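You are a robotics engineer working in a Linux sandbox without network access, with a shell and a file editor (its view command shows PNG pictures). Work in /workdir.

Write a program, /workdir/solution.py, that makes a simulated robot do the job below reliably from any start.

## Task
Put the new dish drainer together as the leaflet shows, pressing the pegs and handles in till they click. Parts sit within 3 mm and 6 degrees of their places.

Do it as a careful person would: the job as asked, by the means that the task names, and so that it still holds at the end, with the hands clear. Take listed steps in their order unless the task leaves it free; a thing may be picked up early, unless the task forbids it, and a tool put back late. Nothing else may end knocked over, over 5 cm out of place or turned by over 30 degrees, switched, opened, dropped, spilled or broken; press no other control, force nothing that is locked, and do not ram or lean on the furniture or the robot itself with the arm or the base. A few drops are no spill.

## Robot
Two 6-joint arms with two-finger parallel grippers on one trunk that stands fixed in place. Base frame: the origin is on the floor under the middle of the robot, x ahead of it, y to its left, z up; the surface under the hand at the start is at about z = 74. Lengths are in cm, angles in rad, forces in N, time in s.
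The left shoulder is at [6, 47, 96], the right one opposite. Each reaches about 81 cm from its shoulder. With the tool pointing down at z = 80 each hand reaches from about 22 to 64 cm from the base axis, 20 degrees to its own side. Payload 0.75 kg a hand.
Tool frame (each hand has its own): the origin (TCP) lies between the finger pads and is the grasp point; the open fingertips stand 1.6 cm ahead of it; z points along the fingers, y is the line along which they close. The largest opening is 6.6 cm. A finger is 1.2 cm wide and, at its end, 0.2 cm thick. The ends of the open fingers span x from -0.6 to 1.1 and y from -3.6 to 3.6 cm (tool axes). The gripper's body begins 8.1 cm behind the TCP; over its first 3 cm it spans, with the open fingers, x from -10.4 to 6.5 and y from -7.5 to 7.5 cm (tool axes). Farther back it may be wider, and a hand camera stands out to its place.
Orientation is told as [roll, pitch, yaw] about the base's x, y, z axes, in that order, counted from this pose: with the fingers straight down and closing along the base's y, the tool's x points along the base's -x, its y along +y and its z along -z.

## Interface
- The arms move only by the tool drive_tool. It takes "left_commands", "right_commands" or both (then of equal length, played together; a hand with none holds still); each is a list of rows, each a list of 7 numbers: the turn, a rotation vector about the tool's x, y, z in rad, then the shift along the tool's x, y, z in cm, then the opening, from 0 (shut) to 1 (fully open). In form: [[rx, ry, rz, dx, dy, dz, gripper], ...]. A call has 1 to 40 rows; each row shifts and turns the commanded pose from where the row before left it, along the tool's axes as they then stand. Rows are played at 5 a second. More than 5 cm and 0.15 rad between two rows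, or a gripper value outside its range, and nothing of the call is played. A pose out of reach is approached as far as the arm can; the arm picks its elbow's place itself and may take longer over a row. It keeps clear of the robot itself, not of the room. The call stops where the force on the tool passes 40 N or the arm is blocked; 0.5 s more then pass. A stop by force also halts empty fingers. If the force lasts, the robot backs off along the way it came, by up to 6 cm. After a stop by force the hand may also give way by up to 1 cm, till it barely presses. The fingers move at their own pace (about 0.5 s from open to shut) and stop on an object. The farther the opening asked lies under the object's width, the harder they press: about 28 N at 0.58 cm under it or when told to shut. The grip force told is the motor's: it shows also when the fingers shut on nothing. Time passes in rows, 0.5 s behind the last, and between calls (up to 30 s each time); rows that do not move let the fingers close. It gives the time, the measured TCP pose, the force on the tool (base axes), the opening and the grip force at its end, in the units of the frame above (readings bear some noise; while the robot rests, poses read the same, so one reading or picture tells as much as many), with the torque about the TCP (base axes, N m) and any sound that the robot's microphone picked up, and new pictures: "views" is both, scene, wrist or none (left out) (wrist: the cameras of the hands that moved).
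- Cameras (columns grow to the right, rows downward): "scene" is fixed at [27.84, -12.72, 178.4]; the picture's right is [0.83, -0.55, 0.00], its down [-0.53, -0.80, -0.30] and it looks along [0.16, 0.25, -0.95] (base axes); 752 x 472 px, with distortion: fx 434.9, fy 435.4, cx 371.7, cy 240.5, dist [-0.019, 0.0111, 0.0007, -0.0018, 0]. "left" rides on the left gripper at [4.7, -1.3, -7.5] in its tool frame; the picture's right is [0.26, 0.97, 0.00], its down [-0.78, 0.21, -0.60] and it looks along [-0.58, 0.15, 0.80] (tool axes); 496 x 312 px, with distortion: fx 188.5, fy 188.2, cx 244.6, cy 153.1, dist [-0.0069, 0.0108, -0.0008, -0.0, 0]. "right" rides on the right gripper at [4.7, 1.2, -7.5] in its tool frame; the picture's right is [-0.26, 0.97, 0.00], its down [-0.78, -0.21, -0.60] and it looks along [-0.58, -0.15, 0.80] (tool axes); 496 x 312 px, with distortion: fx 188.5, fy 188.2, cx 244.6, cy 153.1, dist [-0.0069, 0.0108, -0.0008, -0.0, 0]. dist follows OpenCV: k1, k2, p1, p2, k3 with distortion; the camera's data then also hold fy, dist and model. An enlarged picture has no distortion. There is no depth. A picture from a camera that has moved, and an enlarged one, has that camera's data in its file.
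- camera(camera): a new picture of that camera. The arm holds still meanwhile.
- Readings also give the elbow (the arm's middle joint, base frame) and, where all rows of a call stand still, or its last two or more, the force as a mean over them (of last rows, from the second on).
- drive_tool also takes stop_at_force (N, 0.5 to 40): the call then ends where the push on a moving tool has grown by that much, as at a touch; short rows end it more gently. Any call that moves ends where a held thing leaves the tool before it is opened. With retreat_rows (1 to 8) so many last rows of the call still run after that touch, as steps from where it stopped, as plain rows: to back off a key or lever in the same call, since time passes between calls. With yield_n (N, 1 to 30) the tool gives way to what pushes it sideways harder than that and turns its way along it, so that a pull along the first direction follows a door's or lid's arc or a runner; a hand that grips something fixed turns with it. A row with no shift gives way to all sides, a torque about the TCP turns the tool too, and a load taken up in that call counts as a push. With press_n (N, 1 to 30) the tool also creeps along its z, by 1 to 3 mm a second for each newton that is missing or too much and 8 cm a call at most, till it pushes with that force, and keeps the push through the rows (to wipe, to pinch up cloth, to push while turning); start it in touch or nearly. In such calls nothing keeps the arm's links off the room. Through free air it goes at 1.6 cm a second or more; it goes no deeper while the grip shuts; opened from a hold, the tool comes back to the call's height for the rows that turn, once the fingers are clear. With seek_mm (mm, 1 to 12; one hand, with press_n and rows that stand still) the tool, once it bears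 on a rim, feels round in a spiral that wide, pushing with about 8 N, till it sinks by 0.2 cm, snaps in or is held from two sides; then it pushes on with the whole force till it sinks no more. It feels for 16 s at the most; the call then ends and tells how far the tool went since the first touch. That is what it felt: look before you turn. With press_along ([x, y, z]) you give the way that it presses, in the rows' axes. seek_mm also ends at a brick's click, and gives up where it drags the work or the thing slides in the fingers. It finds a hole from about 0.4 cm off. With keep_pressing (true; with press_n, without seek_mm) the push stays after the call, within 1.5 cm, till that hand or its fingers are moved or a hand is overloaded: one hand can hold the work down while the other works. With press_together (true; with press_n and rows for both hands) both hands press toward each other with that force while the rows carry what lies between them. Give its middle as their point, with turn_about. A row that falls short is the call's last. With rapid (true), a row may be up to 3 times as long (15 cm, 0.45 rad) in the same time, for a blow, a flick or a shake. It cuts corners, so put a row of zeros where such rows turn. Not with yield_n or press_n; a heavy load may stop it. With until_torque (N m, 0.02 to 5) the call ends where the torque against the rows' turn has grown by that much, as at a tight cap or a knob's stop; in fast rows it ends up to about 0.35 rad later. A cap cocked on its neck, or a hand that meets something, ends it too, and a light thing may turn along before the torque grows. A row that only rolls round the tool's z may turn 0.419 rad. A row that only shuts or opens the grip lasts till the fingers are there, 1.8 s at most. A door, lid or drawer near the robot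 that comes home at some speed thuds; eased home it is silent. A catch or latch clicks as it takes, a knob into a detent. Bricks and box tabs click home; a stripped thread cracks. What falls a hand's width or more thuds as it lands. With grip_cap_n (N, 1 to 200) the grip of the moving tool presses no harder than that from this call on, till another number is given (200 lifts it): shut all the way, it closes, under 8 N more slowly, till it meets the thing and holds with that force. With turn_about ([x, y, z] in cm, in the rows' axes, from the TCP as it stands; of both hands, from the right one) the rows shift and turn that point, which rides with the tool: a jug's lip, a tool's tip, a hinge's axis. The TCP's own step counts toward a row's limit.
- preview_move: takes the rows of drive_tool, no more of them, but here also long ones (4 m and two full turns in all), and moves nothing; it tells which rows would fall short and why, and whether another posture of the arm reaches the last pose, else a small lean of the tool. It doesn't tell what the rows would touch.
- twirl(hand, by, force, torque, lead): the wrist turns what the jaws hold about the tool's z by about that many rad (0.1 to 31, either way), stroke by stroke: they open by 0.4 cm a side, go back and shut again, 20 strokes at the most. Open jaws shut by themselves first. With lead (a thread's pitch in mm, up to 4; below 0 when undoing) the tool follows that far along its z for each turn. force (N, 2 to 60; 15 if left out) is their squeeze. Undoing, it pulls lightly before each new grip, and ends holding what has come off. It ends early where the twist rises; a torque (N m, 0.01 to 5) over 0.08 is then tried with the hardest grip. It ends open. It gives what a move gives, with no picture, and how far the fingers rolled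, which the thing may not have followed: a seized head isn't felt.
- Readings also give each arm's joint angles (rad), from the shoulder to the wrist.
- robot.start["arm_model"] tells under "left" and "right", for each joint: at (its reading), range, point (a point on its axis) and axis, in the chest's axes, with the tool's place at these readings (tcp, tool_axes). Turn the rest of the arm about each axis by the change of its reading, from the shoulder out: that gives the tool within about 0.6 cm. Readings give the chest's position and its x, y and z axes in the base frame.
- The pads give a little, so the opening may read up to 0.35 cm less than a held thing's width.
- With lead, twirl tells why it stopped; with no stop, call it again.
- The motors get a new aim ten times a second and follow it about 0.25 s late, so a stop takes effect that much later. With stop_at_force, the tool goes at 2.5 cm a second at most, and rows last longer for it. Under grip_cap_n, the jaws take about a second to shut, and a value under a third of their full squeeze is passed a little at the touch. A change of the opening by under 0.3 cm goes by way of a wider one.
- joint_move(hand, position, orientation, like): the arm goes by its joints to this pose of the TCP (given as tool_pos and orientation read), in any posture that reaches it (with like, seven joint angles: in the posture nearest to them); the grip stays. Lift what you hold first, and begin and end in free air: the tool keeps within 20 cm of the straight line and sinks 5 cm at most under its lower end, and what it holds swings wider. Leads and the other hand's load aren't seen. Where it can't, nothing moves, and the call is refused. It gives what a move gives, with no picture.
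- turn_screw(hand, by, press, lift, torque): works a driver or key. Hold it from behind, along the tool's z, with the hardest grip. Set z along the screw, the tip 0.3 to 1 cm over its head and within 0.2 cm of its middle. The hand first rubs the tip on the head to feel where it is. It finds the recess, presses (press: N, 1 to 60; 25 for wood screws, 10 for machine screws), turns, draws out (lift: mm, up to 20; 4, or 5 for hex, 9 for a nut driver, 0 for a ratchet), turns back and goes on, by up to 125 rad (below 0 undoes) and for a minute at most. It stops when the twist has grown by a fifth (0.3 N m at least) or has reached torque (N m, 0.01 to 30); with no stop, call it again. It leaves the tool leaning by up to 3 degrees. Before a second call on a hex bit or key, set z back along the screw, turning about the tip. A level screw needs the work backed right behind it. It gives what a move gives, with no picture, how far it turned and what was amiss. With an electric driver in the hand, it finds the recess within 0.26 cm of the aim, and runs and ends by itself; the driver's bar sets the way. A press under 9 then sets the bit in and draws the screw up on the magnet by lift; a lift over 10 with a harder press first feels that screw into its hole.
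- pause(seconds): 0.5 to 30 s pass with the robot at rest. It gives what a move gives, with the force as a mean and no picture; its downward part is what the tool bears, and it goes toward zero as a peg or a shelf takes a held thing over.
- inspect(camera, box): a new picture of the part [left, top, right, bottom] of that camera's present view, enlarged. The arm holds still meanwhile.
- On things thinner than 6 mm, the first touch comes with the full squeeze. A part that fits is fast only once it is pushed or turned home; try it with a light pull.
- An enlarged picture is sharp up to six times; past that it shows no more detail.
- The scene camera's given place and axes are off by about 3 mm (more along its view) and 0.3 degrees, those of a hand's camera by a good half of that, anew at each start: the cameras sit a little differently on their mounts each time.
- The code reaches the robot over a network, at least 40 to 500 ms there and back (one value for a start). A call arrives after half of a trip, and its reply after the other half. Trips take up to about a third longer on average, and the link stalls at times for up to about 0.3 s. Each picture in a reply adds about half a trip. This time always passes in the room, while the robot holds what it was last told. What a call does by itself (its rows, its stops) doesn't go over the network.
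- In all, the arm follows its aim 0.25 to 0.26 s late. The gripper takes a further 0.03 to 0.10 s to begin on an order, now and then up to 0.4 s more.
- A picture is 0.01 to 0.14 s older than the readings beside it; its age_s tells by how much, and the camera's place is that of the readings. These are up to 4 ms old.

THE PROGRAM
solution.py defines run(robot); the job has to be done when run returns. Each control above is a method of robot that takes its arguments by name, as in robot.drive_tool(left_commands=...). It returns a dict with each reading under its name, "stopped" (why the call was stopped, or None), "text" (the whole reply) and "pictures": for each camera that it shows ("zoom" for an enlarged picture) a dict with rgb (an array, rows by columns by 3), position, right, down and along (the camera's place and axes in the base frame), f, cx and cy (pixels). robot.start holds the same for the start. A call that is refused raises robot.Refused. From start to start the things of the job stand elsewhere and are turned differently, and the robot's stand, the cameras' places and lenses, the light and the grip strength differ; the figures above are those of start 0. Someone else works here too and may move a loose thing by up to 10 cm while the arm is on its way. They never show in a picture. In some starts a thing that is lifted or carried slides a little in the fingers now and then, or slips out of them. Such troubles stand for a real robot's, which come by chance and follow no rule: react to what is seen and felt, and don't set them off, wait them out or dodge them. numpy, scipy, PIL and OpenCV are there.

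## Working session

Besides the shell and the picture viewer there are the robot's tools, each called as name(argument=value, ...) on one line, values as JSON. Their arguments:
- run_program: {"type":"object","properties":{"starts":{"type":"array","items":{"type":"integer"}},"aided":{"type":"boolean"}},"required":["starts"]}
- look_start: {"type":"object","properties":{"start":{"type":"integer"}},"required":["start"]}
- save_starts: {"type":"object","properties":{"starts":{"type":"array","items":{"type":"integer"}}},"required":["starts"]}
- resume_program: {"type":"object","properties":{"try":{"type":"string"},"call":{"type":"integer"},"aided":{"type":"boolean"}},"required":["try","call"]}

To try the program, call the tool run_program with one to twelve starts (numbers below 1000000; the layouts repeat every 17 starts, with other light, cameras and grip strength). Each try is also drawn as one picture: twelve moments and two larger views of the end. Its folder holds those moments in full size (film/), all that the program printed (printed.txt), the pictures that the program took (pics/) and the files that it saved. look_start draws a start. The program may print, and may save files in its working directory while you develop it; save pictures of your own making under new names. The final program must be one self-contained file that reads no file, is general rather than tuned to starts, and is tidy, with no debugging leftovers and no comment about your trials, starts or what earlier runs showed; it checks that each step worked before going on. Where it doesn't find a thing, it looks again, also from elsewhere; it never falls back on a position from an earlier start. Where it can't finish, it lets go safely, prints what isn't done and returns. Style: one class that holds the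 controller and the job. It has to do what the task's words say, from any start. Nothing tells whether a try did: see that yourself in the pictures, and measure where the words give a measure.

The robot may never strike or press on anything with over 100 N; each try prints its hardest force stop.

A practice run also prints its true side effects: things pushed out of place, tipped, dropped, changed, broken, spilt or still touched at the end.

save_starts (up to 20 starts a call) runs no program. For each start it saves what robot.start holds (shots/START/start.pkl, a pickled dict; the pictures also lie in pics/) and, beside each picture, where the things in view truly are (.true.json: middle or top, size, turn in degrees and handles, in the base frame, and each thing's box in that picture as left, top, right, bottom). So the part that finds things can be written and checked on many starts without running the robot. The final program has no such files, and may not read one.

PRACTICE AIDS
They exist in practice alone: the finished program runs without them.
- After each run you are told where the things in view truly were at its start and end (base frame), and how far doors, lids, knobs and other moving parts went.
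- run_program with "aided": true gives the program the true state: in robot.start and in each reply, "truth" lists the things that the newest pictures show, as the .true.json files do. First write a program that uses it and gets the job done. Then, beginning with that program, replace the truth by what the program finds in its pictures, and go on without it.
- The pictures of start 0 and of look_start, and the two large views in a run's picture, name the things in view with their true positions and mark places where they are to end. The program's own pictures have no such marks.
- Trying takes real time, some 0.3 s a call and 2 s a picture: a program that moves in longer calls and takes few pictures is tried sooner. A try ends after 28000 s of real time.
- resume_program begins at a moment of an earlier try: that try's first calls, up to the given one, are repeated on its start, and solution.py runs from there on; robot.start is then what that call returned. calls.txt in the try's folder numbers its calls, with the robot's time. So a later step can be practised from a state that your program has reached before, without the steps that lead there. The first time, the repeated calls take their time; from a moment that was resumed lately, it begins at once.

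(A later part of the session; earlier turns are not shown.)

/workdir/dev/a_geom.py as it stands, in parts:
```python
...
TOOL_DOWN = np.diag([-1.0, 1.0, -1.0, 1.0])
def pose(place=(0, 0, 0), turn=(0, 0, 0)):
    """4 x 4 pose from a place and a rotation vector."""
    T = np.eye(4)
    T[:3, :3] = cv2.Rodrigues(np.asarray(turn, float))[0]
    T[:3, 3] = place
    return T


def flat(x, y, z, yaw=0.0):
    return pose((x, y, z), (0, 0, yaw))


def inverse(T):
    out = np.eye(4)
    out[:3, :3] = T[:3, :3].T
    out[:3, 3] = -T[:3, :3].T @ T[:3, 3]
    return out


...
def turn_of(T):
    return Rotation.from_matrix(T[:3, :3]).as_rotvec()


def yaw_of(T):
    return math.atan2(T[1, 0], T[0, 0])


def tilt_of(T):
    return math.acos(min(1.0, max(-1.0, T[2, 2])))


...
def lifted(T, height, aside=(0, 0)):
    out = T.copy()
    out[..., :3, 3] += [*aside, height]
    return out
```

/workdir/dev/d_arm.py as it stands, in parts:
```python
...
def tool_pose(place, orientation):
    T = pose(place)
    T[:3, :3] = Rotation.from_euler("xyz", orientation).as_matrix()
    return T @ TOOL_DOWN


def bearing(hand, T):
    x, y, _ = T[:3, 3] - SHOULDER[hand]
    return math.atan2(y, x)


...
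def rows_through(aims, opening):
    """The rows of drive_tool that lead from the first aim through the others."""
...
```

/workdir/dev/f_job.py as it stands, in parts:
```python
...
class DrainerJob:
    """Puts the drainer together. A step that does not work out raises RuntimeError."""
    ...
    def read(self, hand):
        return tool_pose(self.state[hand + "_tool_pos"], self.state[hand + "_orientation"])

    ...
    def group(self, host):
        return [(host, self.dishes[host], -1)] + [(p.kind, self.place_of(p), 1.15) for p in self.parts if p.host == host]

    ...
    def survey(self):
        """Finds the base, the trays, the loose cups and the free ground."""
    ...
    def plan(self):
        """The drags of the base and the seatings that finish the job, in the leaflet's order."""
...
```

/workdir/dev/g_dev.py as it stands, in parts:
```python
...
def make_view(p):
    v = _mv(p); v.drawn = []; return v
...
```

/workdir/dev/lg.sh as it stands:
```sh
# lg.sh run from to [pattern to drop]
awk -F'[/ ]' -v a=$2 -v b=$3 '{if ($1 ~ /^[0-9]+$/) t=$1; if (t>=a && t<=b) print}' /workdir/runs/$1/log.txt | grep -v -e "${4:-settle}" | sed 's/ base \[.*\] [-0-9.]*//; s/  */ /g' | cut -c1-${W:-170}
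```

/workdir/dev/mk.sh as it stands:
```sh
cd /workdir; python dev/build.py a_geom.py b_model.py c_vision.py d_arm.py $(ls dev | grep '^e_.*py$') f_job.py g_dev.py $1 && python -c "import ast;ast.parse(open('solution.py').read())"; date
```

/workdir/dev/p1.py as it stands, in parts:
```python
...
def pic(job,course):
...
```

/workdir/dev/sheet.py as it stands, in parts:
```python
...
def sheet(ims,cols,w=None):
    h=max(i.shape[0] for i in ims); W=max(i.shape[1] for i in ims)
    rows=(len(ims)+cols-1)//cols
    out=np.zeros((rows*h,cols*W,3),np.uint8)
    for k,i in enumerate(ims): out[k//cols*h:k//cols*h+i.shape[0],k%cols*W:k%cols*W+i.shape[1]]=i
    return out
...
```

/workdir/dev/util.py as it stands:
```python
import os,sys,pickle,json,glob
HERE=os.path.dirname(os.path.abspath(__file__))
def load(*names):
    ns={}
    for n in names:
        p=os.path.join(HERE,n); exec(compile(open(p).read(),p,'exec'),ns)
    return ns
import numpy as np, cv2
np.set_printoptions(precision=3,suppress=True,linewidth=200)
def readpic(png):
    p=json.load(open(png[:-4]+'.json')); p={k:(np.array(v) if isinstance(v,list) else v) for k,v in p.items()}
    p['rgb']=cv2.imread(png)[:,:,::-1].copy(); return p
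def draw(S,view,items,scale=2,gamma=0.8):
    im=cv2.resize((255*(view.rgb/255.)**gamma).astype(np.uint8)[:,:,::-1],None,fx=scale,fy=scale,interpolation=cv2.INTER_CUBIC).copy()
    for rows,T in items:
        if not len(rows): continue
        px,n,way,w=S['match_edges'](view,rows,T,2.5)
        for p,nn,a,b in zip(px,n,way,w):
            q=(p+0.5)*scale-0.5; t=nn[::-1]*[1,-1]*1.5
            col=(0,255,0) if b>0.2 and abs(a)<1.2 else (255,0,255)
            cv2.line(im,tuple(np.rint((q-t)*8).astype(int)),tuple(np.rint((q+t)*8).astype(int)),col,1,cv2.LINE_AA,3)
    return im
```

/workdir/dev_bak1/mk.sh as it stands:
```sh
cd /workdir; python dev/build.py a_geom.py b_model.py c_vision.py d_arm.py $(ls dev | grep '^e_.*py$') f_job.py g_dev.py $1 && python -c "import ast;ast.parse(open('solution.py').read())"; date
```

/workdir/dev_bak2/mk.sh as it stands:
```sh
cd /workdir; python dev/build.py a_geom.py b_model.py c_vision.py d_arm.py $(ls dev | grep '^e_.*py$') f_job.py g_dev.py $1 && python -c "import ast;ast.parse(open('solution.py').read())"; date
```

View /workdir/a.png

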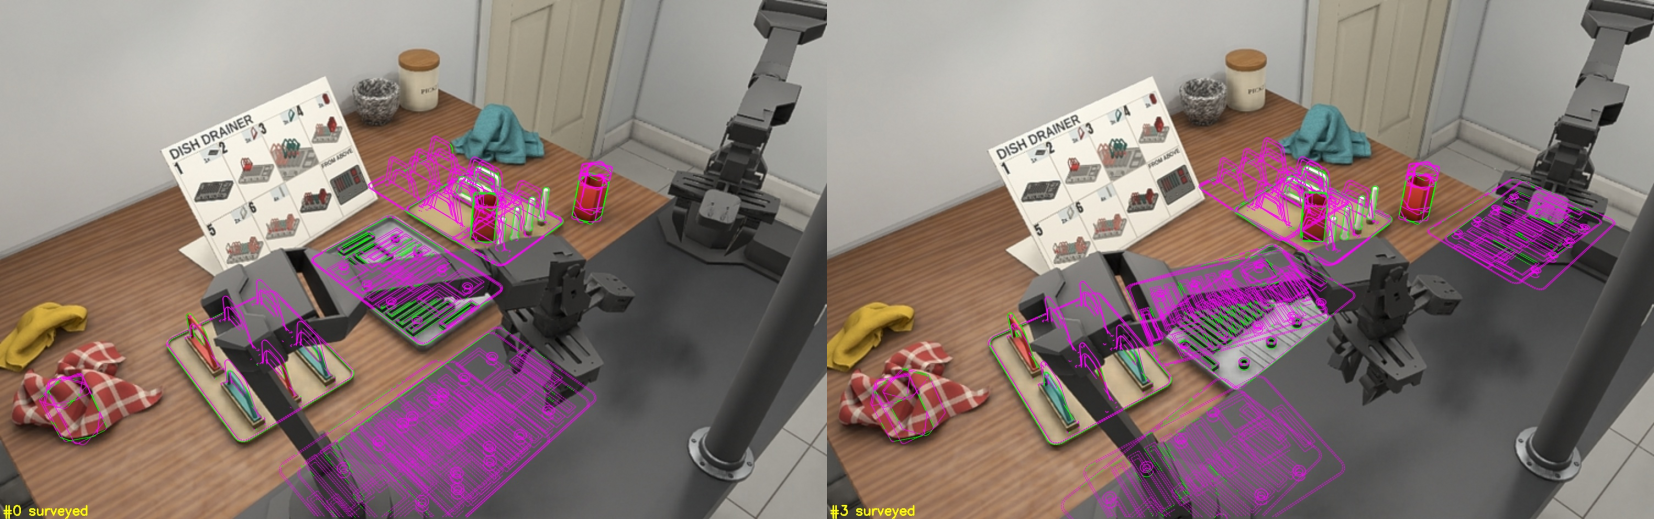

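```bash
cd /workdir; awk -F'[/ ]' '{if ($1 ~ /^[0-9]+$/) t=$1; if (t>=555 && t<=630) print}' runs/017_start46/log.txt | cut -c1-330; grep -n "" runs/017_start46/calls.txt | sed -n '250,275p' | cut -c1-200; cat runs/017_start46/printed.txt | head -30 | cut -c1-300; ls runs/017_start46/film; ls runs/017_start46/pics | tail -40 | tr '\n' ' '
```

```text
555/243 RESULT handle 0 
560/246 hand base 0.64 [-0.32 -0.53 -0.32 | -0.3 -0.7 1.0] #64
560/246 CHECK handle 0.77 [-0.08 -0.11 0.77 | -0.9 0.6 -0.2] TRUE d [ 0.   -0.02] z 0.0 yaw 0 tilt 0 base [33.7, 4.6] -87.0 #65
571/249 hand base 0.75 [0.66 -0.01 -0.14 | -0.6 0.3 2.0] #66
575/251 hand base 0.71 [0.62 -0.01 -0.21 | -0.7 0.1 2.1] #67
578/252 settle [0.04 0.06 0.06] 
580/253 settle [0.08 0.   0.05] 
582/254 hold 5.25 5.25 32.80 
585/255 dragged [-1.01 -2.20 0.00 | -0.0 -0.0 10.9] 5.25  base [34.6, 1.9] -76.0 
586/256 dragged [-1.01 -2.19 0.00 | -0.0 0.0 10.8] 5.25  base [34.6, 1.9] -76.0 
587/257 dragged [-1.01 -2.18 0.00 | -0.0 0.0 10.8] 5.25  base [34.6, 1.9] -76.0 
602/265 survey base 0.29 [38.83  0.9 ] -129.36 
602/265 survey hoop_tray 0.56 [46.83 36.12] -6.71 
602/265 survey peg_tray 0.62 [ 48.41 -33.75] 9.37 
   TEXT heard: pop
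618/269 survey base 0.09 [ 21.72 -17.62] 55.75 
   TEXT stops so far: 1, the hardest at 41 N / stopped in row 2 (left hand): the force on the tool passed its limit at 41 N (the readings are from after the stop); the commanded pose is now the measured one
626/271 TROUBLE the left arm was stopped: stopped in row 2 (left hand): the force on the tool passed its limit at 41 N (the readings are from after the stop); the commanded pose is now the measured one 
   TEXT stops so far: 1, the hardest at 41 N
   TEXT stops so far: 1, the hardest at 41 N
250:250 574.9 s drive_tool
251:251 575.2 s inspect
252:252 577.9 s drive_tool
253:253 580.5 s drive_tool
254:254 582.2 s drive_tool
255:255 585.0 s drive_tool
256:256 586.0 s drive_tool
257:257 587.0 s drive_tool
258:258 588.0 s drive_tool
259:259 590.5 s drive_tool
260:260 592.1 s drive_tool
261:261 596.5 s drive_tool
262:262 598.8 s drive_tool
263:263 599.8 s drive_tool
264:264 601.8 s drive_tool
265:265 602.1 s inspect
266:266 615.0 s drive_tool
267:267 616.4 s drive_tool
268:268 618.4 s drive_tool
269:269 618.7 s inspect
270:270 624.4 s drive_tool
271:271 625.6 s drive_tool
272:272 629.0 s drive_tool
273:273 636.7 s drive_tool
274:274 637.0 s inspect
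275:275 653.3 s drive_tool
the left arm was stopped: stopped in row 2 (left hand): the force on the tool passed its limit at 41 N (the readings are from after the stop); the commanded pose is now the measured one
no place for the base brings its seats within reach
no place for the base brings its seats within reach
no place for the base brings its seats within reach
no place for the base brings its seats within reach
no place for the base brings its seats within reach
00_0s.png
01_36s.png
02_80s.png
03_113s.png
04_144s.png
05_202s.png
06_254s.png
07_359s.png
08_450s.png
09_560s.png
10_807s.png
11_849s.png
266_zoom.json 266_zoom.png 268_zoom.json 268_zoom.png 275_zoom.json 275_zoom.png 277_zoom.json 277_zoom.png 288_zoom.json 288_zoom.png 291_zoom.json 291_zoom.png 293_zoom.json 293_zoom.png 308_zoom.json 308_zoom.png 312_zoom.json 312_zoom.png 318_zoom.json 318_zoom.png 320_zoom.json 320_zoom.png 323_zoom.json 323_zoom.png 325_zoom.json 325_zoom.png 328_zoom.json 328_zoom.png 330_zoom.json 330_zoom.png 333_zoom.json 333_zoom.png 335_zoom.json 335_zoom.png 337_zoom.json 337_zoom.png 340_zoom.json 340_zoom.png 342_scene.json 342_scene.png 
```

```bash
cd /workdir; cp -r dev dev_bak3; cat > dev/x5.py <<'E'

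def run(robot):
    job = DrainerJob.__new__(DrainerJob); job.robot = robot; job.state = robot.start
    print(robot.start['text'])
    T = job.read('left'); print(T)
    def show(r): print('-----'); print(r['text'][:1500]); print({k: v for k, v in r.items() if k not in ('text', 'pictures', 'truth') and not k.startswith(('left_', 'right_', 'chest'))})
    robot.drive_tool(left_commands=[[0, 0, 0, 0, 0, 0, 0.95]] * 3, views='none')
    r = robot.drive_tool(left_commands=[[0, 0, 0, 0, 0, -4, 0.95]] * 4 + [[0, 0, 0, 0, 0, 0, 0.95]] * 2, views='none')
    job.state = r; T = job.read('left')
    for x in (26, 24, 23, 22, 20, 16, 10):
        for y in (25, 10):
            for yaw in (0, -1.3, -2.5):
                aims = [T, tool_pose((x, y, 90), (0, 0, yaw))]
                rows = rows_through(aims, 6)[:0]
                st = inverse(T) @ aims[1]
                rows = [[*turn_of(st), *st[:3, 3], 0.9]] + [[0, 0, 0, 0, 0, 0.5, 0.9]] * 32
                p = robot.preview_move(left_commands=rows)
                print(x, y, yaw, p['text'][:400].replace('\n', ' / '))
    # fall short on purpose: out of reach
    st = inverse(T) @ tool_pose((5, 25, 84), (0, 0, -1.3))
    r = robot.drive_tool(left_commands=rows_through([T, tool_pose((5, 25, 90), (0, 0, -1.3)), tool_pose((5, 25, 70), (0, 0, -1.3))], 6), views='none'); show(r)
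    r = robot.drive_tool(left_commands=[[0, 0, 0, 0, 0, -2, 0.95]] + [[0, 0, 0, 0, 0, 0, 0.95]] * 3, views='both'); show(r)
E
sh dev/mk.sh x5.py
```

```text
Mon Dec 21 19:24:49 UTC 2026
```

resume_program(try="017_start46", call=254)

```text
start 46: the program ran to its end; ended at 601 s after 46 calls; force stops 0; side effects: none; picture: runs/018_start46/film.png
truly, at the start (base frame, cm): drainer base middle [44.5, 1.2, 75.2], turned 1.0 degrees; tall plate hoop middle [53.8, 41.6, 79.1], turned -93.0 degrees; tall plate hoop middle [39.4, 35.5, 79.1], turned -93.0 degrees; tall plate hoop middle [52.9, 27.6, 79.1], turned -93.0 degrees; low plate hoop middle [39.8, 42.4, 77.7], turned -93.0 degrees; low plate hoop middle [53.3, 34.6, 77.7], turned -93.0 degrees; low plate hoop middle [39.0, 28.5, 77.7], turned -93.0 degrees; cutlery cup middle [43.9, -21.4, 79.1], turned 42.0 degrees; cutlery cup middle [33.0, -44.8, 78.7], turned 95.0 degrees; tumbler peg middle [37.1, -19.2, 79.1], turned 93.0 degrees; tumbler peg middle [37.4, -24.2, 79.1], turned 93.0 degrees; tumbler peg middle [37.6, -29.2, 79.1], turned 93.0 degrees; tumbler peg middle [37.8, -34.2, 79.1], turned 93.0 degrees; drainer handle middle [54.1, -28.0, 77.6], turned -87.0 degrees; drainer handle middle [54.3, -34.0, 77.6], turned -87.0 degrees; peg packing tray middle [48.0, -26.3, 74.8], turned -87.0 degrees
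truly, at the end (base frame, cm): drainer base middle [33.7, 4.7, 75.2], turned -88.0 degrees; tall plate hoop middle [38.2, 10.9, 79.8], turned -88.0 degrees; tall plate hoop middle [37.4, 16.6, 79.2], turned -88.0 degrees; tall plate hoop middle [38.1, 13.8, 79.8], turned -88.0 degrees; low plate hoop middle [37.9, 5.0, 77.8], turned 92.0 degrees; low plate hoop middle [37.9, 7.9, 78.3], turned 92.0 degrees; low plate hoop middle [38.6, 2.2, 78.4], turned -88.0 degrees; cutlery cup middle [42.0, -3.8, 80.4], turned 3.0 degrees; cutlery cup middle [34.9, -4.4, 80.4], turned 93.0 degrees; tumbler peg middle [36.8, -20.0, 79.1], turned 94.0 degrees; tumbler peg middle [37.2, -25.0, 79.1], turned 94.0 degrees; tumbler peg middle [37.5, -30.0, 79.1], turned 94.0 degrees; tumbler peg middle [37.9, -35.0, 79.1], turned 94.0 degrees; drainer handle middle [34.6, -10.5, 78.3], turned -88.0 degrees; drainer handle middle [54.4, -34.3, 77.6], turned -86.0 degrees; hoop packing tray middle [46.6, 36.3, 74.8], turned -97.0 degrees
 25, 26, 27, 28, 29, 30, 31, 32, 33 (row 14: the arm would meet the robot's body; short by 0.7 cm and 0.0 rad; no clear posture reaches the last pose from here)
10 10 -2.5 left hand would fall short: row 14, 15, 16, 17, 18, 19, 20, 21, 22, 23, 24, 25, 26, 27, 28, 29, 30, 31, 32, 33 (row 14: the arm would meet the robot's body; short by 0.8 cm and 0.0 rad; no clear posture reaches the last pose from here)
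-----
time: 599.0
left_tool_pos: [5.42, 24.5, 85.43]
left_orientation: [0.007, -0.032, -1.304]
left_force: [0.7, 0.6, 2.2]
left_wrist_torque: [0.13, 0.02, 0.03]
left_opening: 6.04
left_grip_force: 0.1
left_joint angles: [1.611, -0.173, 0.0, 2.527, -0.024, 0.759, 0.325]
left_elbow: [5.91, 46.45, 126.82]
left hand out of reach, approached as far as the arm can: row 7 (row 7: the arm would meet the robot's body; short by 3.0 cm and 0.0 rad)
right_tool_pos: [-2.48, -20.69, 100.38]
right_orientation: [-0.011, 0.007, 1.847]
right_force: [-0.8, 0.4, -0.2]
right_wrist_torque: [-0.02, -0.02, 0.04]
right_opening: 1.55
right_grip_force: 0.1
right_joint angles: [1.89, -0.246, 0.0, 2.025, -0.01, 1.372, 0.044]
right_elbow: [6.54, -48.55, 126.39]
left joints allow a turn about the tool's z of: [0.175, -0.524]
chest position: [-0.0, -0.0, 96.0]
chest axes: [[1.0, 0.0, 0.0], [0.0, 1.0, 0.0], [0.0, 0.0, 1.0]]
{'stopped': None, 'time': 599.0, 'left hand out of reach, approached as far as the arm can': "row 7 (row 7: the arm would meet the robot's body; short by 3.0 cm and 0.0 rad)", "left joints allow a turn about the tool's z of": [0.175, -0.524]}
-----
time: 600.6
left_tool_pos: [5.42, 25.17, 86.83]
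left_orientation: [0.016, -0.009, -1.304]
left_force: [1.0, 0.4, -3.1]
left_mean force: [0.09, -0.51, -3.13]
left_wrist_torque: [-0.12, 0.02, -0.06]
left_opening: 6.51
left_grip_force: 0.0
left_joint angles: [1.613, -0.222, 0.0, 2.512, -0.023, 0.85, 0.325]
left_elbow: [5.88, 47.78, 126.3]
right_tool_pos: [-2.47, -20.69, 100.38]
right_orientation: [-0.011, 0.007, 1.847]
right_force: [0.4, 0.3, 0.2]
right_mean force: [-0.13, -0.05, 0.2]
right_wrist_torque: [-0.03, -0.02, 0.02]
right_opening: 1.55
right_grip_force: 0.0
right_joint angles: [1.888, -0.246, 0.0, 2.025, -0.01, 1.372, 0.044]
right_elbow: [6.54, -48.55, 126.39]
left joints allow a turn about the tool's z of: [3.316, -2.618]
chest position: [-0.0, -0.0, 96.0]
chest axes: [[1.0, 0.0, 0.0], [0.0, 1.0, 0.0], [0.0, 0.0, 1.0]]
{'stopped': None, 'time': 600.6, "left joints allow a turn about the tool's z of": [3.316, -2.618]}
```

```bash
cd /workdir; sed 's/row [0-9, ]* (/(/' runs/018_start46/printed.txt | cut -c1-170 | sed -n '1,75p'; head -8 runs/018_start46/calls.txt; tail -3 runs/018_start46/calls.txt
```

```text
time: 580.0
left_tool_pos: [24.42, 14.56, 76.64]
left_orientation: [0.016, 0.002, -1.555]
left_force: [1.2, -0.4, 2.9]
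left_mean force: [0.6, -0.49, 1.83]
left_wrist_torque: [0.22, -0.11, -0.01]
left_opening: 5.21
left_grip_force: 32.8
left_joint angles: [1.063, 0.461, 0.0, 2.016, -0.026, 0.66, -0.473]
left_elbow: [15.01, 30.65, 120.13]
right_tool_pos: [-2.49, -20.69, 100.38]
right_orientation: [-0.01, 0.009, 1.849]
right_force: [-1.0, 0.6, 0.5]
right_mean force: [-0.34, 0.28, 0.07]
right_wrist_torque: [-0.03, -0.06, -0.02]
right_opening: 1.55
right_grip_force: 0.1
right_joint angles: [1.89, -0.246, 0.0, 2.025, -0.01, 1.372, 0.044]
right_elbow: [6.39, -48.65, 126.45]
left joints allow a turn about the tool's z of: [2.443, -3.491]
chest position: [-0.0, -0.0, 96.0]
chest axes: [[1.0, 0.0, 0.0], [0.0, 1.0, 0.0], [0.0, 0.0, 1.0]]
[[-0.02  1.    0.02 24.42]
 [ 1.    0.02  0.   14.56]
 [ 0.    0.02 -1.   76.64]
 [ 0.    0.    0.    1.  ]]
26 25 0 every row is in reach
26 25 -1.3 every row is in reach
26 25 -2.5 every row is in reach
26 10 0 every row is in reach
26 10 -1.3 every row is in reach
26 10 -2.5 every row is in reach
24 25 0 every row is in reach
24 25 -1.3 left hand would fall short: (row 31: the arm would meet the robot's body; short by 0.6 cm and 0.0 rad; no clear posture reaches the last pose from here; it doe
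24 25 -2.5 every row is in reach
24 10 0 every row is in reach
24 10 -1.3 left hand would fall short: (row 32: the arm would meet the robot's body; short by 0.6 cm and 0.0 rad; no clear posture reaches the last pose from here; it doe
24 10 -2.5 every row is in reach
23 25 0 left hand would fall short: (row 31: the arm would meet the robot's body; short by 0.6 cm and 0.0 rad; no clear posture reaches the last pose from here; it does w
23 25 -1.3 left hand would fall short: (row 22: the arm would meet the robot's body; short by 0.3 cm and 0.0 rad; no clear posture reaches the last pose from here; it doe
23 25 -2.5 left hand would fall short: (row 27: the arm would meet the robot's body; short by 0.7 cm and 0.0 rad; no clear posture reaches the last pose from here; it doe
23 10 0 left hand would fall short: (row 32: the arm would meet the robot's body; short by 0.8 cm and 0.0 rad; no clear posture reaches the last pose from here; it does w
23 10 -1.3 left hand would fall short: (row 23: the arm would meet the robot's body; short by 0.5 cm and 0.0 rad; no clear posture reaches the last pose from here; it doe
23 10 -2.5 left hand would fall short: (row 27: the arm would meet the robot's body; short by 0.4 cm and 0.0 rad; no clear posture reaches the last pose from here; it doe
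22 25 0 left hand would fall short: (row 30: the arm would meet the robot's body; short by 0.3 cm and 0.0 rad; no clear posture reaches the last pose from here; it does w
22 25 -1.3 left hand would fall short: (row 18: the arm would meet the robot's body; short by 0.3 cm and 0.0 rad; no clear posture reaches the last pose from here; it doe
22 25 -2.5 left hand would fall short: (row 22: the arm would meet the robot's body; short by 0.6 cm and 0.0 rad; no clear posture reaches the last pose from here; it doe
22 10 0 left hand would fall short: (row 31: the arm would meet the robot's body; short by 0.3 cm and 0.0 rad; no clear posture reaches the last pose from here; it does w
22 10 -1.3 left hand would fall short: (row 19: the arm would meet the robot's body; short by 0.5 cm and 0.0 rad; no clear posture reaches the last pose from here; it doe
22 10 -2.5 left hand would fall short: (row 23: the arm would meet the robot's body; short by 0.7 cm and 0.0 rad; no clear posture reaches the last pose from here; it doe
20 25 0 left hand would fall short: (row 25: the arm would meet the robot's body; short by 0.4 cm and 0.0 rad; no clear posture reaches the last pose from here; it does w
20 25 -1.3 left hand would fall short: (row 13: the arm would meet the robot's body; short by 0.5 cm and 0.0 rad; no clear posture reaches the last pose from here)
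20 25 -2.5 left hand would fall short: (row 15: the arm would meet the robot's body; short by 0.4 cm and 0.0 rad; no clear posture reaches the last pose from here; it doe
20 10 0 left hand would fall short: (row 26: the arm would meet the robot's body; short by 0.6 cm and 0.0 rad; no clear posture reaches the last pose from here; it does w
20 10 -1.3 left hand would fall short: (row 14: the arm would meet the robot's body; short by 0.6 cm and 0.0 rad; no clear posture reaches the last pose from here)
20 10 -2.5 left hand would fall short: (row 16: the arm would meet the robot's body; short by 0.5 cm and 0.0 rad; no clear posture reaches the last pose from here)
16 25 0 left hand would fall short: (row 13: the arm would meet the robot's body; short by 0.6 cm and 0.0 rad; no clear posture reaches the last pose from here)
16 25 -1.3 left hand would fall short: (row 13: the arm would meet the robot's body; short by 0.6 cm and 0.0 rad; no clear posture reaches the last pose from here)
16 25 -2.5 left hand would fall short: (row 13: the arm would meet the robot's body; short by 0.6 cm and 0.0 rad; no clear posture reaches the last pose from here)
16 10 0 left hand would fall short: (row 14: the arm would meet the robot's body; short by 0.7 cm and 0.0 rad; no clear posture reaches the last pose from here)
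16 10 -1.3 left hand would fall short: (row 14: the arm would meet the robot's body; short by 0.6 cm and 0.0 rad; no clear posture reaches the last pose from here)
16 10 -2.5 left hand would fall short: (row 14: the arm would meet the robot's body; short by 0.7 cm and 0.0 rad; no clear posture reaches the last pose from here)
10 25 0 left hand would fall short: (row 13: the arm would meet the robot's body; short by 0.8 cm and 0.0 rad; no clear posture reaches the last pose from here)
10 25 -1.3 left hand would fall short: (row 13: the arm would meet the robot's body; short by 0.6 cm and 0.0 rad; no clear posture reaches the last pose from here)
10 25 -2.5 left hand would fall short: (row 13: the arm would meet the robot's body; short by 0.7 cm and 0.0 rad; no clear posture reaches the last pose from here)
10 10 0 left hand would fall short: (row 14: the arm would meet the robot's body; short by 0.7 cm and 0.0 rad; no clear posture reaches the last pose from here)
10 10 -1.3 left hand would fall short: (row 14: the arm would meet the robot's body; short by 0.7 cm and 0.0 rad; no clear posture reaches the last pose from here)
10 10 -2.5 left hand would fall short: (row 14: the arm would meet the robot's body; short by 0.8 cm and 0.0 rad; no clear posture reaches the last pose from here)
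-----
time: 599.0
left_tool_pos: [5.42, 24.5, 85.43]
left_orientation: [0.007, -0.032, -1.304]
left_force: [0.7, 0.6, 2.2]
left_wrist_torque: [0.13, 0.02, 0.03]
left_opening: 6.04
1 5.5 s drive_tool
2 10.7 s drive_tool
3 10.9 s inspect
4 24.4 s inspect
5 26.7 s inspect
6 35.7 s drive_tool
7 35.8 s inspect
8 39.1 s drive_tool
298 596.7 s preview_move
299 599.0 s drive_tool
300 600.6 s drive_tool
```

```bash
cd /workdir; cat > dev/x5.py <<'E'

def run(robot):
    import re
    job = DrainerJob.__new__(DrainerJob); job.robot = robot; job.state = robot.start
    out = []
    rng = np.random.default_rng(0)
    def probe(hand, via, A, way, opening):
        T = job.read(hand); rows = []
        for B in via + [A]:
            st = inverse(T) @ B; rows.append([*turn_of(st), *st[:3, 3], opening / 6.6]); T = B
        n = len(rows); d = A[:3, :3].T @ way
        rows += [[0, 0, 0, *d, opening / 6.6]] * (40 - n)
        p = robot.preview_move(**{hand + '_commands': rows})
        m = re.search(r'\(row (\d+): ([^;]*)', p['text'])
        k = int(m.group(1)) - n if m else None
        out.append((hand, A, way, opening, k, m.group(2) if m else ''))
        return k, m.group(2) if m else ''
    for i in range(150):
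        hand = 'left' if i % 2 else 'right'; s = 1 if hand == 'left' else -1
        y = s * rng.uniform(-8, 30); z = rng.choice([76.3, 76.3, 81, 83.5]); lean = rng.choice([0, 0, 0.35, 0.6])
        b = bearing(hand, pose((26, y, z))); yaw = b + rng.uniform(-2.6, 2.6) * (1 if lean == 0 else 0.5)
        A = flat(29, y, z, yaw) @ pose(turn=(0, -lean, 0)) @ TOOL_DOWN
        mid = tool_pose((32, y, 95), (0, 0, b))
        op = rng.choice([0, 3, 6.6])
        print(hand, '%.1f %.1f yaw %.2f lean %.2f op %.1f' % (y, z, yaw, lean, op), probe(hand, [mid, lifted(A, 10)], A, np.array([-0.3, 0, 0]), op))
    for x, y in [(10, 10), (10, 25), (0, 21), (-5, 25), (-10, 30), (-15, 35), (-20, 47), (-15, 62), (0, 70), (10, 70), (25, 47), (28, 60), (-10, 15), (0, 5)]:
        b = bearing('left', pose((x, y, 0)))
        via = [tool_pose((6 + 27 * math.cos(a), 47 + 27 * math.sin(a), 104), (0, 0, a)) for a in np.linspace(0, b, 5)]
        A = tool_pose((x, y, 104), (0, 0, b))
        print(x, y, probe('left', via, A, np.array([0, 0, -0.8]), 3))
    pickle.dump(out, open('body.pkl', 'wb'))
E
sh dev/mk.sh x5.py
```

```text
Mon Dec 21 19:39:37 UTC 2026
```

run_program(starts=[46])

```text
start 46: the program ran to its end; ended at 52 s after 164 calls; force stops 0; side effects: none; picture: runs/019_start46/film.png
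truly, at the start (base frame, cm): drainer base middle [44.5, 1.2, 75.2], turned 1.0 degrees; tall plate hoop middle [53.8, 41.6, 79.1], turned -93.0 degrees; tall plate hoop middle [39.4, 35.5, 79.1], turned -93.0 degrees; tall plate hoop middle [52.9, 27.6, 79.1], turned -93.0 degrees; low plate hoop middle [39.8, 42.4, 77.7], turned -93.0 degrees; low plate hoop middle [53.3, 34.6, 77.7], turned -93.0 degrees; low plate hoop middle [39.0, 28.5, 77.7], turned -93.0 degrees; cutlery cup middle [43.9, -21.4, 79.1], turned 42.0 degrees; cutlery cup middle [33.0, -44.8, 78.7], turned 95.0 degrees; tumbler peg middle [37.1, -19.2, 79.1], turned 93.0 degrees; tumbler peg middle [37.4, -24.2, 79.1], turned 93.0 degrees; tumbler peg middle [37.6, -29.2, 79.1], turned 93.0 degrees; tumbler peg middle [37.8, -34.2, 79.1], turned 93.0 degrees; drainer handle middle [54.1, -28.0, 77.6], turned -87.0 degrees; drainer handle middle [54.3, -34.0, 77.6], turned -87.0 degrees; peg packing tray middle [48.0, -26.3, 74.8], turned -87.0 degrees
truly, at the end (base frame, cm): drainer base middle [44.5, 1.2, 75.2], turned 1.0 degrees; tall plate hoop middle [53.8, 41.6, 79.1], turned -93.0 degrees; tall plate hoop middle [39.4, 35.5, 79.1], turned -93.0 degrees; tall plate hoop middle [52.9, 27.6, 79.1], turned -93.0 degrees; low plate hoop middle [39.8, 42.4, 77.7], turned -93.0 degrees; low plate hoop middle [53.3, 34.6, 77.7], turned -93.0 degrees; low plate hoop middle [39.0, 28.5, 77.7], turned -93.0 degrees; cutlery cup middle [43.9, -21.4, 79.1], turned 42.0 degrees; cutlery cup middle [33.0, -44.8, 78.7], turned 95.0 degrees; tumbler peg middle [37.1, -19.2, 79.1], turned 93.0 degrees; tumbler peg middle [37.4, -24.2, 79.1], turned 93.0 degrees; tumbler peg middle [37.6, -29.2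, 79.1], turned 93.0 degrees; tumbler peg middle [37.8, -34.2, 79.1], turned 93.0 degrees; drainer handle middle [54.1, -28.0, 77.6], turned -87.0 degrees; drainer handle middle [54.3, -34.0, 77.6], turned -87.0 degrees; peg packing tray middle [48.0, -26.3, 74.8], turned -87.0 degrees
eet the robot's body")
right -1.8 76.3 yaw 2.25 lean 0.00 op 6.6 (19, "the arm would meet the robot's body")
left 17.8 83.5 yaw -0.58 lean 0.00 op 3.0 (30, "the arm would meet the robot's body")
right -13.4 76.3 yaw 0.74 lean 0.60 op 3.0 (8, "the arm would meet the robot's body")
left 25.3 76.3 yaw -2.00 lean 0.60 op 6.6 (22, "the arm would meet the robot's body")
right 0.5 76.3 yaw 1.92 lean 0.35 op 0.0 (21, "the arm would meet the robot's body")
left -0.7 81.0 yaw -1.14 lean 0.00 op 0.0 (23, "the arm would meet the robot's body")
right -23.0 81.0 yaw -1.33 lean 0.00 op 3.0 (22, "the arm would meet the robot's body")
left -0.7 81.0 yaw 0.25 lean 0.00 op 0.0 (31, "the arm would meet the robot's body")
right -23.2 83.5 yaw -0.20 lean 0.00 op 0.0 (34, "the arm would meet the robot's body")
left 5.7 76.3 yaw -1.05 lean 0.60 op 3.0 (0, "the arm can't take that pose from this posture")
right -5.5 81.0 yaw 1.58 lean 0.35 op 3.0 (22, "the arm would meet the robot's body")
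left 6.7 81.0 yaw -0.63 lean 0.00 op 3.0 (26, "the arm would meet the robot's body")
right -4.9 81.0 yaw 1.36 lean 0.00 op 6.6 (23, "the arm would meet the robot's body")
left 15.2 81.0 yaw -0.84 lean 0.60 op 3.0 (16, "the arm would meet the robot's body")
right -29.5 76.3 yaw 2.50 lean 0.00 op 3.0 (21, "the arm would meet the robot's body")
left 25.3 76.3 yaw -2.07 lean 0.00 op 6.6 (19, "the arm would meet the robot's body")
right 7.5 76.3 yaw -0.43 lean 0.00 op 6.6 (-2, 'the arm would meet the other arm')
left 26.1 83.5 yaw -0.27 lean 0.00 op 6.6 (33, "the arm would meet the robot's body")
right -11.6 83.5 yaw 1.45 lean 0.60 op 0.0 (25, "the arm would meet the robot's body")
left 27.5 76.3 yaw -0.06 lean 0.35 op 3.0 (10, "the arm would meet the robot's body")
right -11.0 81.0 yaw 0.00 lean 0.00 op 3.0 (34, "the arm would meet the robot's body")
left -2.6 81.0 yaw -1.53 lean 0.00 op 0.0 (23, "the arm would meet the robot's body")
10 10 (25, "the arm would meet the robot's body")
10 25 (25, "the arm would meet the robot's body")
0 21 (24, "the arm would meet the robot's body")
-5 25 (24, "the arm would meet the robot's body")
-10 30 (24, "the arm would meet the robot's body")
-15 35 (24, "the arm would meet the robot's body")
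-20 47 (-1, 'joint 1 at its end (1 is at the shoulder)')
-15 62 (23, "the arm would meet the robot's body")
0 70 (None, '')
10 70 (None, '')
25 47 (None, '')
28 60 (None, '')
-10 15 (24, "the arm would meet the robot's body")
0 5 (25, "the arm would meet the robot's body")
```

```bash
cd /workdir/dev; cat > b1.py <<'E'
from util import *
S=load('a_geom.py','b_model.py','c_vision.py','d_arm.py'); globals().update(S)
out=pickle.load(open('../runs/019_start46/body.pkl','rb'))
rows=[]
for hand,A,way,op,k,why in out[:150]:
    if 'body' not in why or k<=0: continue
    T=A.copy(); T[:3,3]+=way*(k-0.5)
    rows.append((T,op,hand))
rows.sort(key=lambda r:(round(r[0][2,3]),round(tilt_of(r[0]@TOOL_DOWN),1),abs(yaw_of(r[0]@TOOL_DOWN))))
for T,op,hand in rows: print('%.1f lean %.2f yaw %5.2f op %.1f x %.1f y %.0f'%(T[2,3],tilt_of(T@TOOL_DOWN),yaw_of(T@TOOL_DOWN),op,T[0,3],T[1,3]),hand[0])
E
python b1.py | paste - - | column -t -s$'\t'
```

```text
bash: column: command not found
```

```bash
cd /workdir/dev; python b1.py | paste - - -
```

```text
76.3 lean 0.00 yaw  0.12 op 0.0 x 20.8 y 18 l	76.3 lean 0.00 yaw -0.32 op 0.0 x 21.6 y 6 l	76.3 lean 0.00 yaw -0.55 op 6.6 x 22.9 y -26 r
76.3 lean 0.00 yaw  0.58 op 0.0 x 22.6 y 14 l	76.3 lean 0.00 yaw  0.58 op 3.0 x 22.9 y -13 r	76.3 lean 0.00 yaw -0.92 op 3.0 x 23.4 y 25 l
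76.3 lean 0.00 yaw -1.00 op 0.0 x 23.8 y -30 r	76.3 lean 0.00 yaw  1.07 op 0.0 x 23.4 y 28 l	76.3 lean 0.00 yaw -1.14 op 6.6 x 23.8 y -26 r
76.3 lean 0.00 yaw  1.25 op 6.6 x 23.8 y -27 r	76.3 lean 0.00 yaw -1.46 op 0.0 x 23.4 y 25 l	76.3 lean 0.00 yaw -1.77 op 3.0 x 23.4 y 24 l
76.3 lean 0.00 yaw -1.91 op 6.6 x 23.8 y 25 l	76.3 lean 0.00 yaw -2.07 op 6.6 x 23.4 y 25 l	76.3 lean 0.00 yaw -2.10 op 6.6 x 23.8 y 22 l
76.3 lean 0.00 yaw  2.12 op 3.0 x 23.8 y -14 r	76.3 lean 0.00 yaw  2.25 op 6.6 x 23.4 y -2 r	76.3 lean 0.00 yaw  2.29 op 0.0 x 23.4 y -19 r
76.3 lean 0.00 yaw  2.50 op 3.0 x 22.9 y -29 r	76.3 lean 0.00 yaw -2.71 op 6.6 x 21.9 y -8 r	76.3 lean 0.00 yaw  2.80 op 6.6 x 21.6 y 7 l
76.3 lean 0.00 yaw -2.81 op 6.6 x 21.6 y 20 l	76.3 lean 0.00 yaw -2.82 op 3.0 x 21.6 y 28 l	76.3 lean 0.00 yaw  2.89 op 3.0 x 21.1 y 20 l
76.3 lean 0.00 yaw -3.12 op 0.0 x 20.1 y -4 r	76.3 lean 0.35 yaw -0.06 op 3.0 x 26.1 y 28 l	76.3 lean 0.35 yaw  0.11 op 0.0 x 26.1 y -8 r
76.3 lean 0.35 yaw  0.17 op 6.6 x 26.1 y -22 r	76.3 lean 0.35 yaw  0.25 op 3.0 x 25.6 y 14 l	76.3 lean 0.35 yaw  0.42 op 3.0 x 25.9 y -25 r
76.3 lean 0.35 yaw -0.58 op 3.0 x 25.6 y 14 l	76.3 lean 0.35 yaw -0.60 op 6.6 x 25.6 y 23 l	76.3 lean 0.35 yaw -0.65 op 6.6 x 25.2 y 1 l
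76.3 lean 0.35 yaw -0.79 op 6.6 x 25.2 y 15 l	76.3 lean 0.35 yaw -1.12 op 6.6 x 25.6 y -3 l	76.3 lean 0.35 yaw  1.65 op 6.6 x 24.4 y -8 r
76.3 lean 0.35 yaw  1.92 op 0.0 x 22.9 y 0 r	76.3 lean 0.35 yaw  1.94 op 6.6 x 22.9 y -13 r	76.3 lean 0.35 yaw  2.07 op 3.0 x 22.9 y -23 r
76.3 lean 0.60 yaw  0.19 op 6.6 x 27.4 y -24 r	76.3 lean 0.60 yaw -0.22 op 3.0 x 27.4 y 14 l	76.3 lean 0.60 yaw -0.28 op 0.0 x 27.1 y 25 l
76.3 lean 0.60 yaw  0.30 op 6.6 x 27.1 y -2 r	76.3 lean 0.60 yaw -0.69 op 3.0 x 26.8 y 21 l	76.3 lean 0.60 yaw  0.74 op 3.0 x 26.8 y -13 r
76.3 lean 0.60 yaw -0.86 op 0.0 x 27.1 y 29 l	76.3 lean 0.60 yaw -0.95 op 6.6 x 26.8 y 7 l	76.3 lean 0.60 yaw -1.12 op 0.0 x 26.8 y 20 l
76.3 lean 0.60 yaw -1.54 op 6.6 x 24.9 y -1 l	76.3 lean 0.60 yaw  1.62 op 0.0 x 24.6 y 1 r	76.3 lean 0.60 yaw  1.80 op 0.0 x 23.8 y -18 r
76.3 lean 0.60 yaw -2.00 op 6.6 x 22.6 y 25 l	76.3 lean 0.60 yaw -2.17 op 0.0 x 21.9 y 7 l	76.3 lean 0.60 yaw  2.21 op 0.0 x 21.6 y -19 r
81.0 lean 0.00 yaw  0.00 op 3.0 x 19.0 y -11 r	81.0 lean 0.00 yaw -0.07 op 0.0 x 19.0 y -3 l	81.0 lean 0.00 yaw  0.25 op 0.0 x 19.9 y -1 l
81.0 lean 0.00 yaw  0.45 op 0.0 x 20.8 y -15 r	81.0 lean 0.00 yaw  0.56 op 0.0 x 21.1 y -13 r	81.0 lean 0.00 yaw -0.63 op 3.0 x 21.4 y 7 l
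81.0 lean 0.00 yaw  1.00 op 0.0 x 22.2 y 27 l	81.0 lean 0.00 yaw -1.14 op 0.0 x 22.2 y -1 l	81.0 lean 0.00 yaw  1.16 op 6.6 x 22.6 y -14 r
81.0 lean 0.00 yaw -1.33 op 3.0 x 22.6 y -23 r	81.0 lean 0.00 yaw  1.36 op 6.6 x 22.2 y -5 r	81.0 lean 0.00 yaw  1.39 op 6.6 x 22.6 y 7 l
81.0 lean 0.00 yaw -1.39 op 0.0 x 22.6 y -16 r	81.0 lean 0.00 yaw -1.53 op 0.0 x 22.2 y -3 l	81.0 lean 0.00 yaw -1.71 op 0.0 x 22.6 y 20 l
81.0 lean 0.00 yaw  2.69 op 3.0 x 20.8 y 3 l	81.0 lean 0.00 yaw -3.00 op 6.6 x 19.6 y -12 r	81.0 lean 0.35 yaw -0.12 op 3.0 x 20.5 y -17 r
81.0 lean 0.35 yaw -0.14 op 0.0 x 20.8 y -21 r	81.0 lean 0.35 yaw  0.50 op 6.6 x 22.2 y 28 l	81.0 lean 0.35 yaw  0.82 op 0.0 x 22.9 y -25 r
81.0 lean 0.35 yaw  1.44 op 6.6 x 22.9 y 1 r	81.0 lean 0.35 yaw  1.58 op 3.0 x 22.6 y -6 r	81.0 lean 0.35 yaw  1.83 op 0.0 x 21.9 y -9 r
81.0 lean 0.35 yaw  2.07 op 0.0 x 21.6 y -20 r	81.0 lean 0.60 yaw -0.05 op 3.0 x 21.9 y 23 l	81.0 lean 0.60 yaw  0.24 op 0.0 x 22.2 y -11 r
81.0 lean 0.60 yaw  0.35 op 0.0 x 22.2 y -5 r	81.0 lean 0.60 yaw -0.69 op 0.0 x 23.4 y 4 l	81.0 lean 0.60 yaw -0.84 op 3.0 x 24.4 y 15 l
81.0 lean 0.60 yaw -0.92 op 3.0 x 24.6 y 24 l	81.0 lean 0.60 yaw  1.77 op 6.6 x 21.9 y -10 r	81.0 lean 0.60 yaw  1.90 op 0.0 x 21.6 y -14 r
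81.0 lean 0.60 yaw  2.14 op 0.0 x 21.4 y -11 r	83.5 lean 0.00 yaw -0.20 op 0.0 x 19.0 y -23 r	83.5 lean 0.00 yaw -0.27 op 6.6 x 19.2 y 26 l
83.5 lean 0.00 yaw  0.42 op 3.0 x 19.6 y 11 l	83.5 lean 0.00 yaw -0.44 op 3.0 x 19.9 y 11 l	83.5 lean 0.00 yaw -0.58 op 3.0 x 20.1 y 18 l
83.5 lean 0.00 yaw  0.70 op 6.6 x 20.5 y -23 r	83.5 lean 0.00 yaw  0.84 op 0.0 x 20.8 y 4 l	83.5 lean 0.00 yaw  1.03 op 6.6 x 21.1 y -4 l
83.5 lean 0.00 yaw  1.10 op 6.6 x 21.4 y 18 l	83.5 lean 0.00 yaw -1.33 op 0.0 x 21.1 y -12 r	83.5 lean 0.00 yaw  1.37 op 6.6 x 21.1 y 8 l
83.5 lean 0.00 yaw -1.56 op 3.0 x 21.1 y 26 l	83.5 lean 0.00 yaw  1.57 op 0.0 x 21.1 y -21 r	83.5 lean 0.00 yaw -1.59 op 3.0 x 21.1 y 1 l
83.5 lean 0.00 yaw  1.71 op 0.0 x 21.4 y 28 l	83.5 lean 0.00 yaw  1.83 op 0.0 x 21.4 y -26 r	83.5 lean 0.00 yaw  1.92 op 6.6 x 21.1 y -14 r
83.5 lean 0.00 yaw  2.40 op 3.0 x 20.1 y -7 r	83.5 lean 0.00 yaw  2.49 op 0.0 x 20.1 y -12 r	83.5 lean 0.00 yaw  2.59 op 0.0 x 19.9 y -23 r
83.5 lean 0.00 yaw  2.63 op 0.0 x 19.9 y -29 r	83.5 lean 0.00 yaw  2.83 op 0.0 x 19.2 y -20 r	83.5 lean 0.00 yaw -2.90 op 6.6 x 18.6 y -7 r
83.5 lean 0.35 yaw -0.07 op 3.0 x 18.6 y 22 l	83.5 lean 0.35 yaw -0.30 op 6.6 x 19.6 y 18 l	83.5 lean 0.35 yaw  0.84 op 3.0 x 20.8 y -20 r
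83.5 lean 0.35 yaw -1.34 op 6.6 x 21.4 y 16 l	83.5 lean 0.35 yaw  1.46 op 6.6 x 21.4 y -18 r	83.5 lean 0.35 yaw -1.58 op 6.6 x 21.4 y 20 l
83.5 lean 0.35 yaw -1.58 op 3.0 x 21.1 y 6 l	83.5 lean 0.35 yaw  2.09 op 6.6 x 20.8 y -15 r	83.5 lean 0.35 yaw -2.25 op 3.0 x 20.5 y 1 l
83.5 lean 0.35 yaw  2.30 op 6.6 x 20.5 y -2 r	83.5 lean 0.35 yaw -2.31 op 0.0 x 20.5 y -3 l	83.5 lean 0.60 yaw -0.19 op 0.0 x 18.6 y 4 l
83.5 lean 0.60 yaw  0.38 op 6.6 x 19.6 y -9 r	83.5 lean 0.60 yaw  0.43 op 3.0 x 19.9 y -22 r	83.5 lean 0.60 yaw  0.84 op 3.0 x 20.8 y -16 r
83.5 lean 0.60 yaw  1.45 op 0.0 x 21.6 y -12 r	83.5 lean 0.60 yaw -1.66 op 3.0 x 21.4 y 14 l	83.5 lean 0.60 yaw -1.71 op 0.0 x 21.4 y 13 l
```

```bash
cd /workdir; for s in 38 41; do sh dev/lg.sh 017_start$s 0 120 'settle\|touch\|push\|held\|over\|down\|TEXT' | head -24 ; done; ls runs/017_start41/pics | head -12 | tr '\n' ' '; ls runs/017_start38/pics | head -24 | tr '\n' ' '
```

```text
10/3 survey base 0.54 [56.3 14.25] -92.65 
10/3 survey hoop_tray 0.76 [54.31 44.97] 0.21 
10/3 survey peg_tray 0.73 [ 55.5 -16.73] 0.42 
10/4 survey cup 0.71 [ 54.84 -34.4 74. ] 33.73 
10/5 survey cup 0.61 [38.47 13.03 74. ] 48.35 
10/5 surveyed #0
10/5 PLAN 21.15 2864 (left [-3.35 -8.88] 0 [42.55 14.25] -100.15) tall0 tall1 tall2 low5 low4 low3 cup6 cup7 handle9 (left [-10.55 -8.88] 0 [48.8 10.5] -2.65) handle8 (le
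10/5 ASIDE right 2.40 [38.47 13.03] [ 44. -47.] 
29/7 hand cup 0.75 [-0.35 -0.01 -0.11 | -0.7 -0.3 2.1] #1
32/9 hand cup 0.74 [-0.33 -0.04 -0.12 | -0.7 -0.3 2.4] #2
38/12 grip 5.12 32.60 
63/23 stood [-0.11 0.21 -0.21 | 1.1 0.1 -1.2] 
78/28 hand base 0.73 [-0.01 -0.23 -0.01 | -1.5 0.6 0.4] #3
82/30 hand base 0.79 [-0.03 -0.19 -0.01 | -1.4 0.7 0.7] #4
88/33 hold 5.22 5.25 32.90 
94/34 dragged [-0.32 -0.16 -0.00 | 0.0 0.0 -0.7] 5.22 
106/39 survey base 0.51 [42.75 14.53] -98.96 
106/39 survey hoop_tray 0.76 [54.31 44.97] 0.18 
106/39 survey peg_tray 0.72 [ 55.5 -16.73] 0.43 
106/40 survey cup 0.75 [ 44.72 -47.66 74. ] -1.78 
106/41 survey cup 0.72 [ 54.84 -34.4 74. ] 33.72 
106/41 surveyed #5
106/41 PLAN inf 2670 
106/41 TROUBLE no place for the base brings its seats within reach 
11/3 survey base 0.49 [54.86 14.42] -88.80 
11/3 survey hoop_tray 0.79 [52.33 45.55] -3.87 
11/3 survey peg_tray 0.79 [ 51.41 -16.25] 0.25 
11/4 survey cup 0.57 [ 39.22 -33.34 74. ] 21.85 
11/5 survey cup 0.51 [35.77 6.11 74. ] 37.27 
11/5 surveyed #0
11/5 PLAN 10023.85 2866 
11/5 TROUBLE no place for the base brings its seats within reach 
11/6 survey base 0.50 [54.86 14.42] -88.80 
11/6 survey hoop_tray 0.79 [52.33 45.55] -3.87 
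11/6 survey peg_tray 0.79 [ 51.41 -16.25] 0.25 
11/7 survey cup 0.56 [ 39.22 -33.34 74. ] 21.84 
11/8 survey cup 0.51 [35.77 6.11 74. ] 37.29 
11/8 surveyed #1
11/8 PLAN 10023.85 2866 
11/8 TROUBLE no place for the base brings its seats within reach 
11/9 survey base 0.49 [54.86 14.42] -88.81 
11/9 survey hoop_tray 0.79 [52.33 45.56] -3.87 
11/9 survey peg_tray 0.79 [ 51.41 -16.25] 0.25 
11/10 survey cup 0.58 [ 39.22 -33.34 74. ] 21.83 
11/11 survey cup 0.51 [35.77 6.11 74. ] 37.28 
11/11 surveyed #2
11/11 PLAN 10023.85 2856 
11/11 TROUBLE no place for the base brings its seats within reach 
000_left.json 000_left.png 000_right.json 000_right.png 000_scene.json 000_scene.png 005_zoom.json 005_zoom.png 006_zoom.json 006_zoom.png 008_zoom.json 008_zoom.png 000_left.json 000_left.png 000_right.json 000_right.png 000_scene.json 000_scene.png 005_zoom.json 005_zoom.png 006_zoom.json 006_zoom.png 008_zoom.json 008_zoom.png 011_zoom.json 011_zoom.png 013_zoom.json 013_zoom.png 023_zoom.json 023_zoom.png 040_zoom.json 040_zoom.png 042_zoom.json 042_zoom.png 055_zoom.json 055_zoom.png 
```

```bash
cd /workdir/dev; cat > p3.py <<'E'
import sys; a=sys.argv[1:]; sys.argv=sys.argv[:1]
from p1 import *
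def job_from(run,idx,L):
    st=pickle.load(open(f'shots/{L}/start.pkl','rb'))
    job=DrainerJob(SimpleNamespace(start=st)); v=make_view(readpic(f'runs/{run}/pics/{idx}_zoom.png'))
    job.table_views=lambda: iter([v]); job.note=lambda *a,view=None,**k: None
    fc=job.find_cups; job.find_cups=lambda view,masks,cups,zoom: fc(view,masks,cups,False)
    job.survey(); del job.note
    return job,v
if __name__=='__main__':
    ims=[]
    for run,idx,L in [('017_start41','005',7),('017_start38','055',4),('017_start38','005',4)]:
        job,v=job_from(run,idx,L); print('edge',job.edge)
        try: course=job.plan()
        except RuntimeError as e: print(e); course=[]
        im=pic(job,course); ims.append(cv2.resize(im,(600,340))); ims.append(cv2.resize(v.rgb.astype(np.uint8)[:,:,::-1],(600,340)))
    cv2.imwrite('a.png',sheet(ims,2))
E
python p3.py
```

```text
edge 28.75
0/0 PLAN 10023.82 2866 
no place for the base brings its seats within reach
edge 32.75
0/0 PLAN inf 2670 
no place for the base brings its seats within reach
edge 32.75
0/0 PLAN 21.19 2864 (left [-3.35 -8.88] 0 [42.55 14.25] -100.15) tall0 tall1 tall2 low5 low4 low3 cup6 cup7 handle9 (left [-10.55  -8.88] 0 [48.8 10.5] -2.65) handle8 (left [-11.05  -8.88] 0 [45.05  8.  ] -2.65) peg13 peg12 peg11 peg10 
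```

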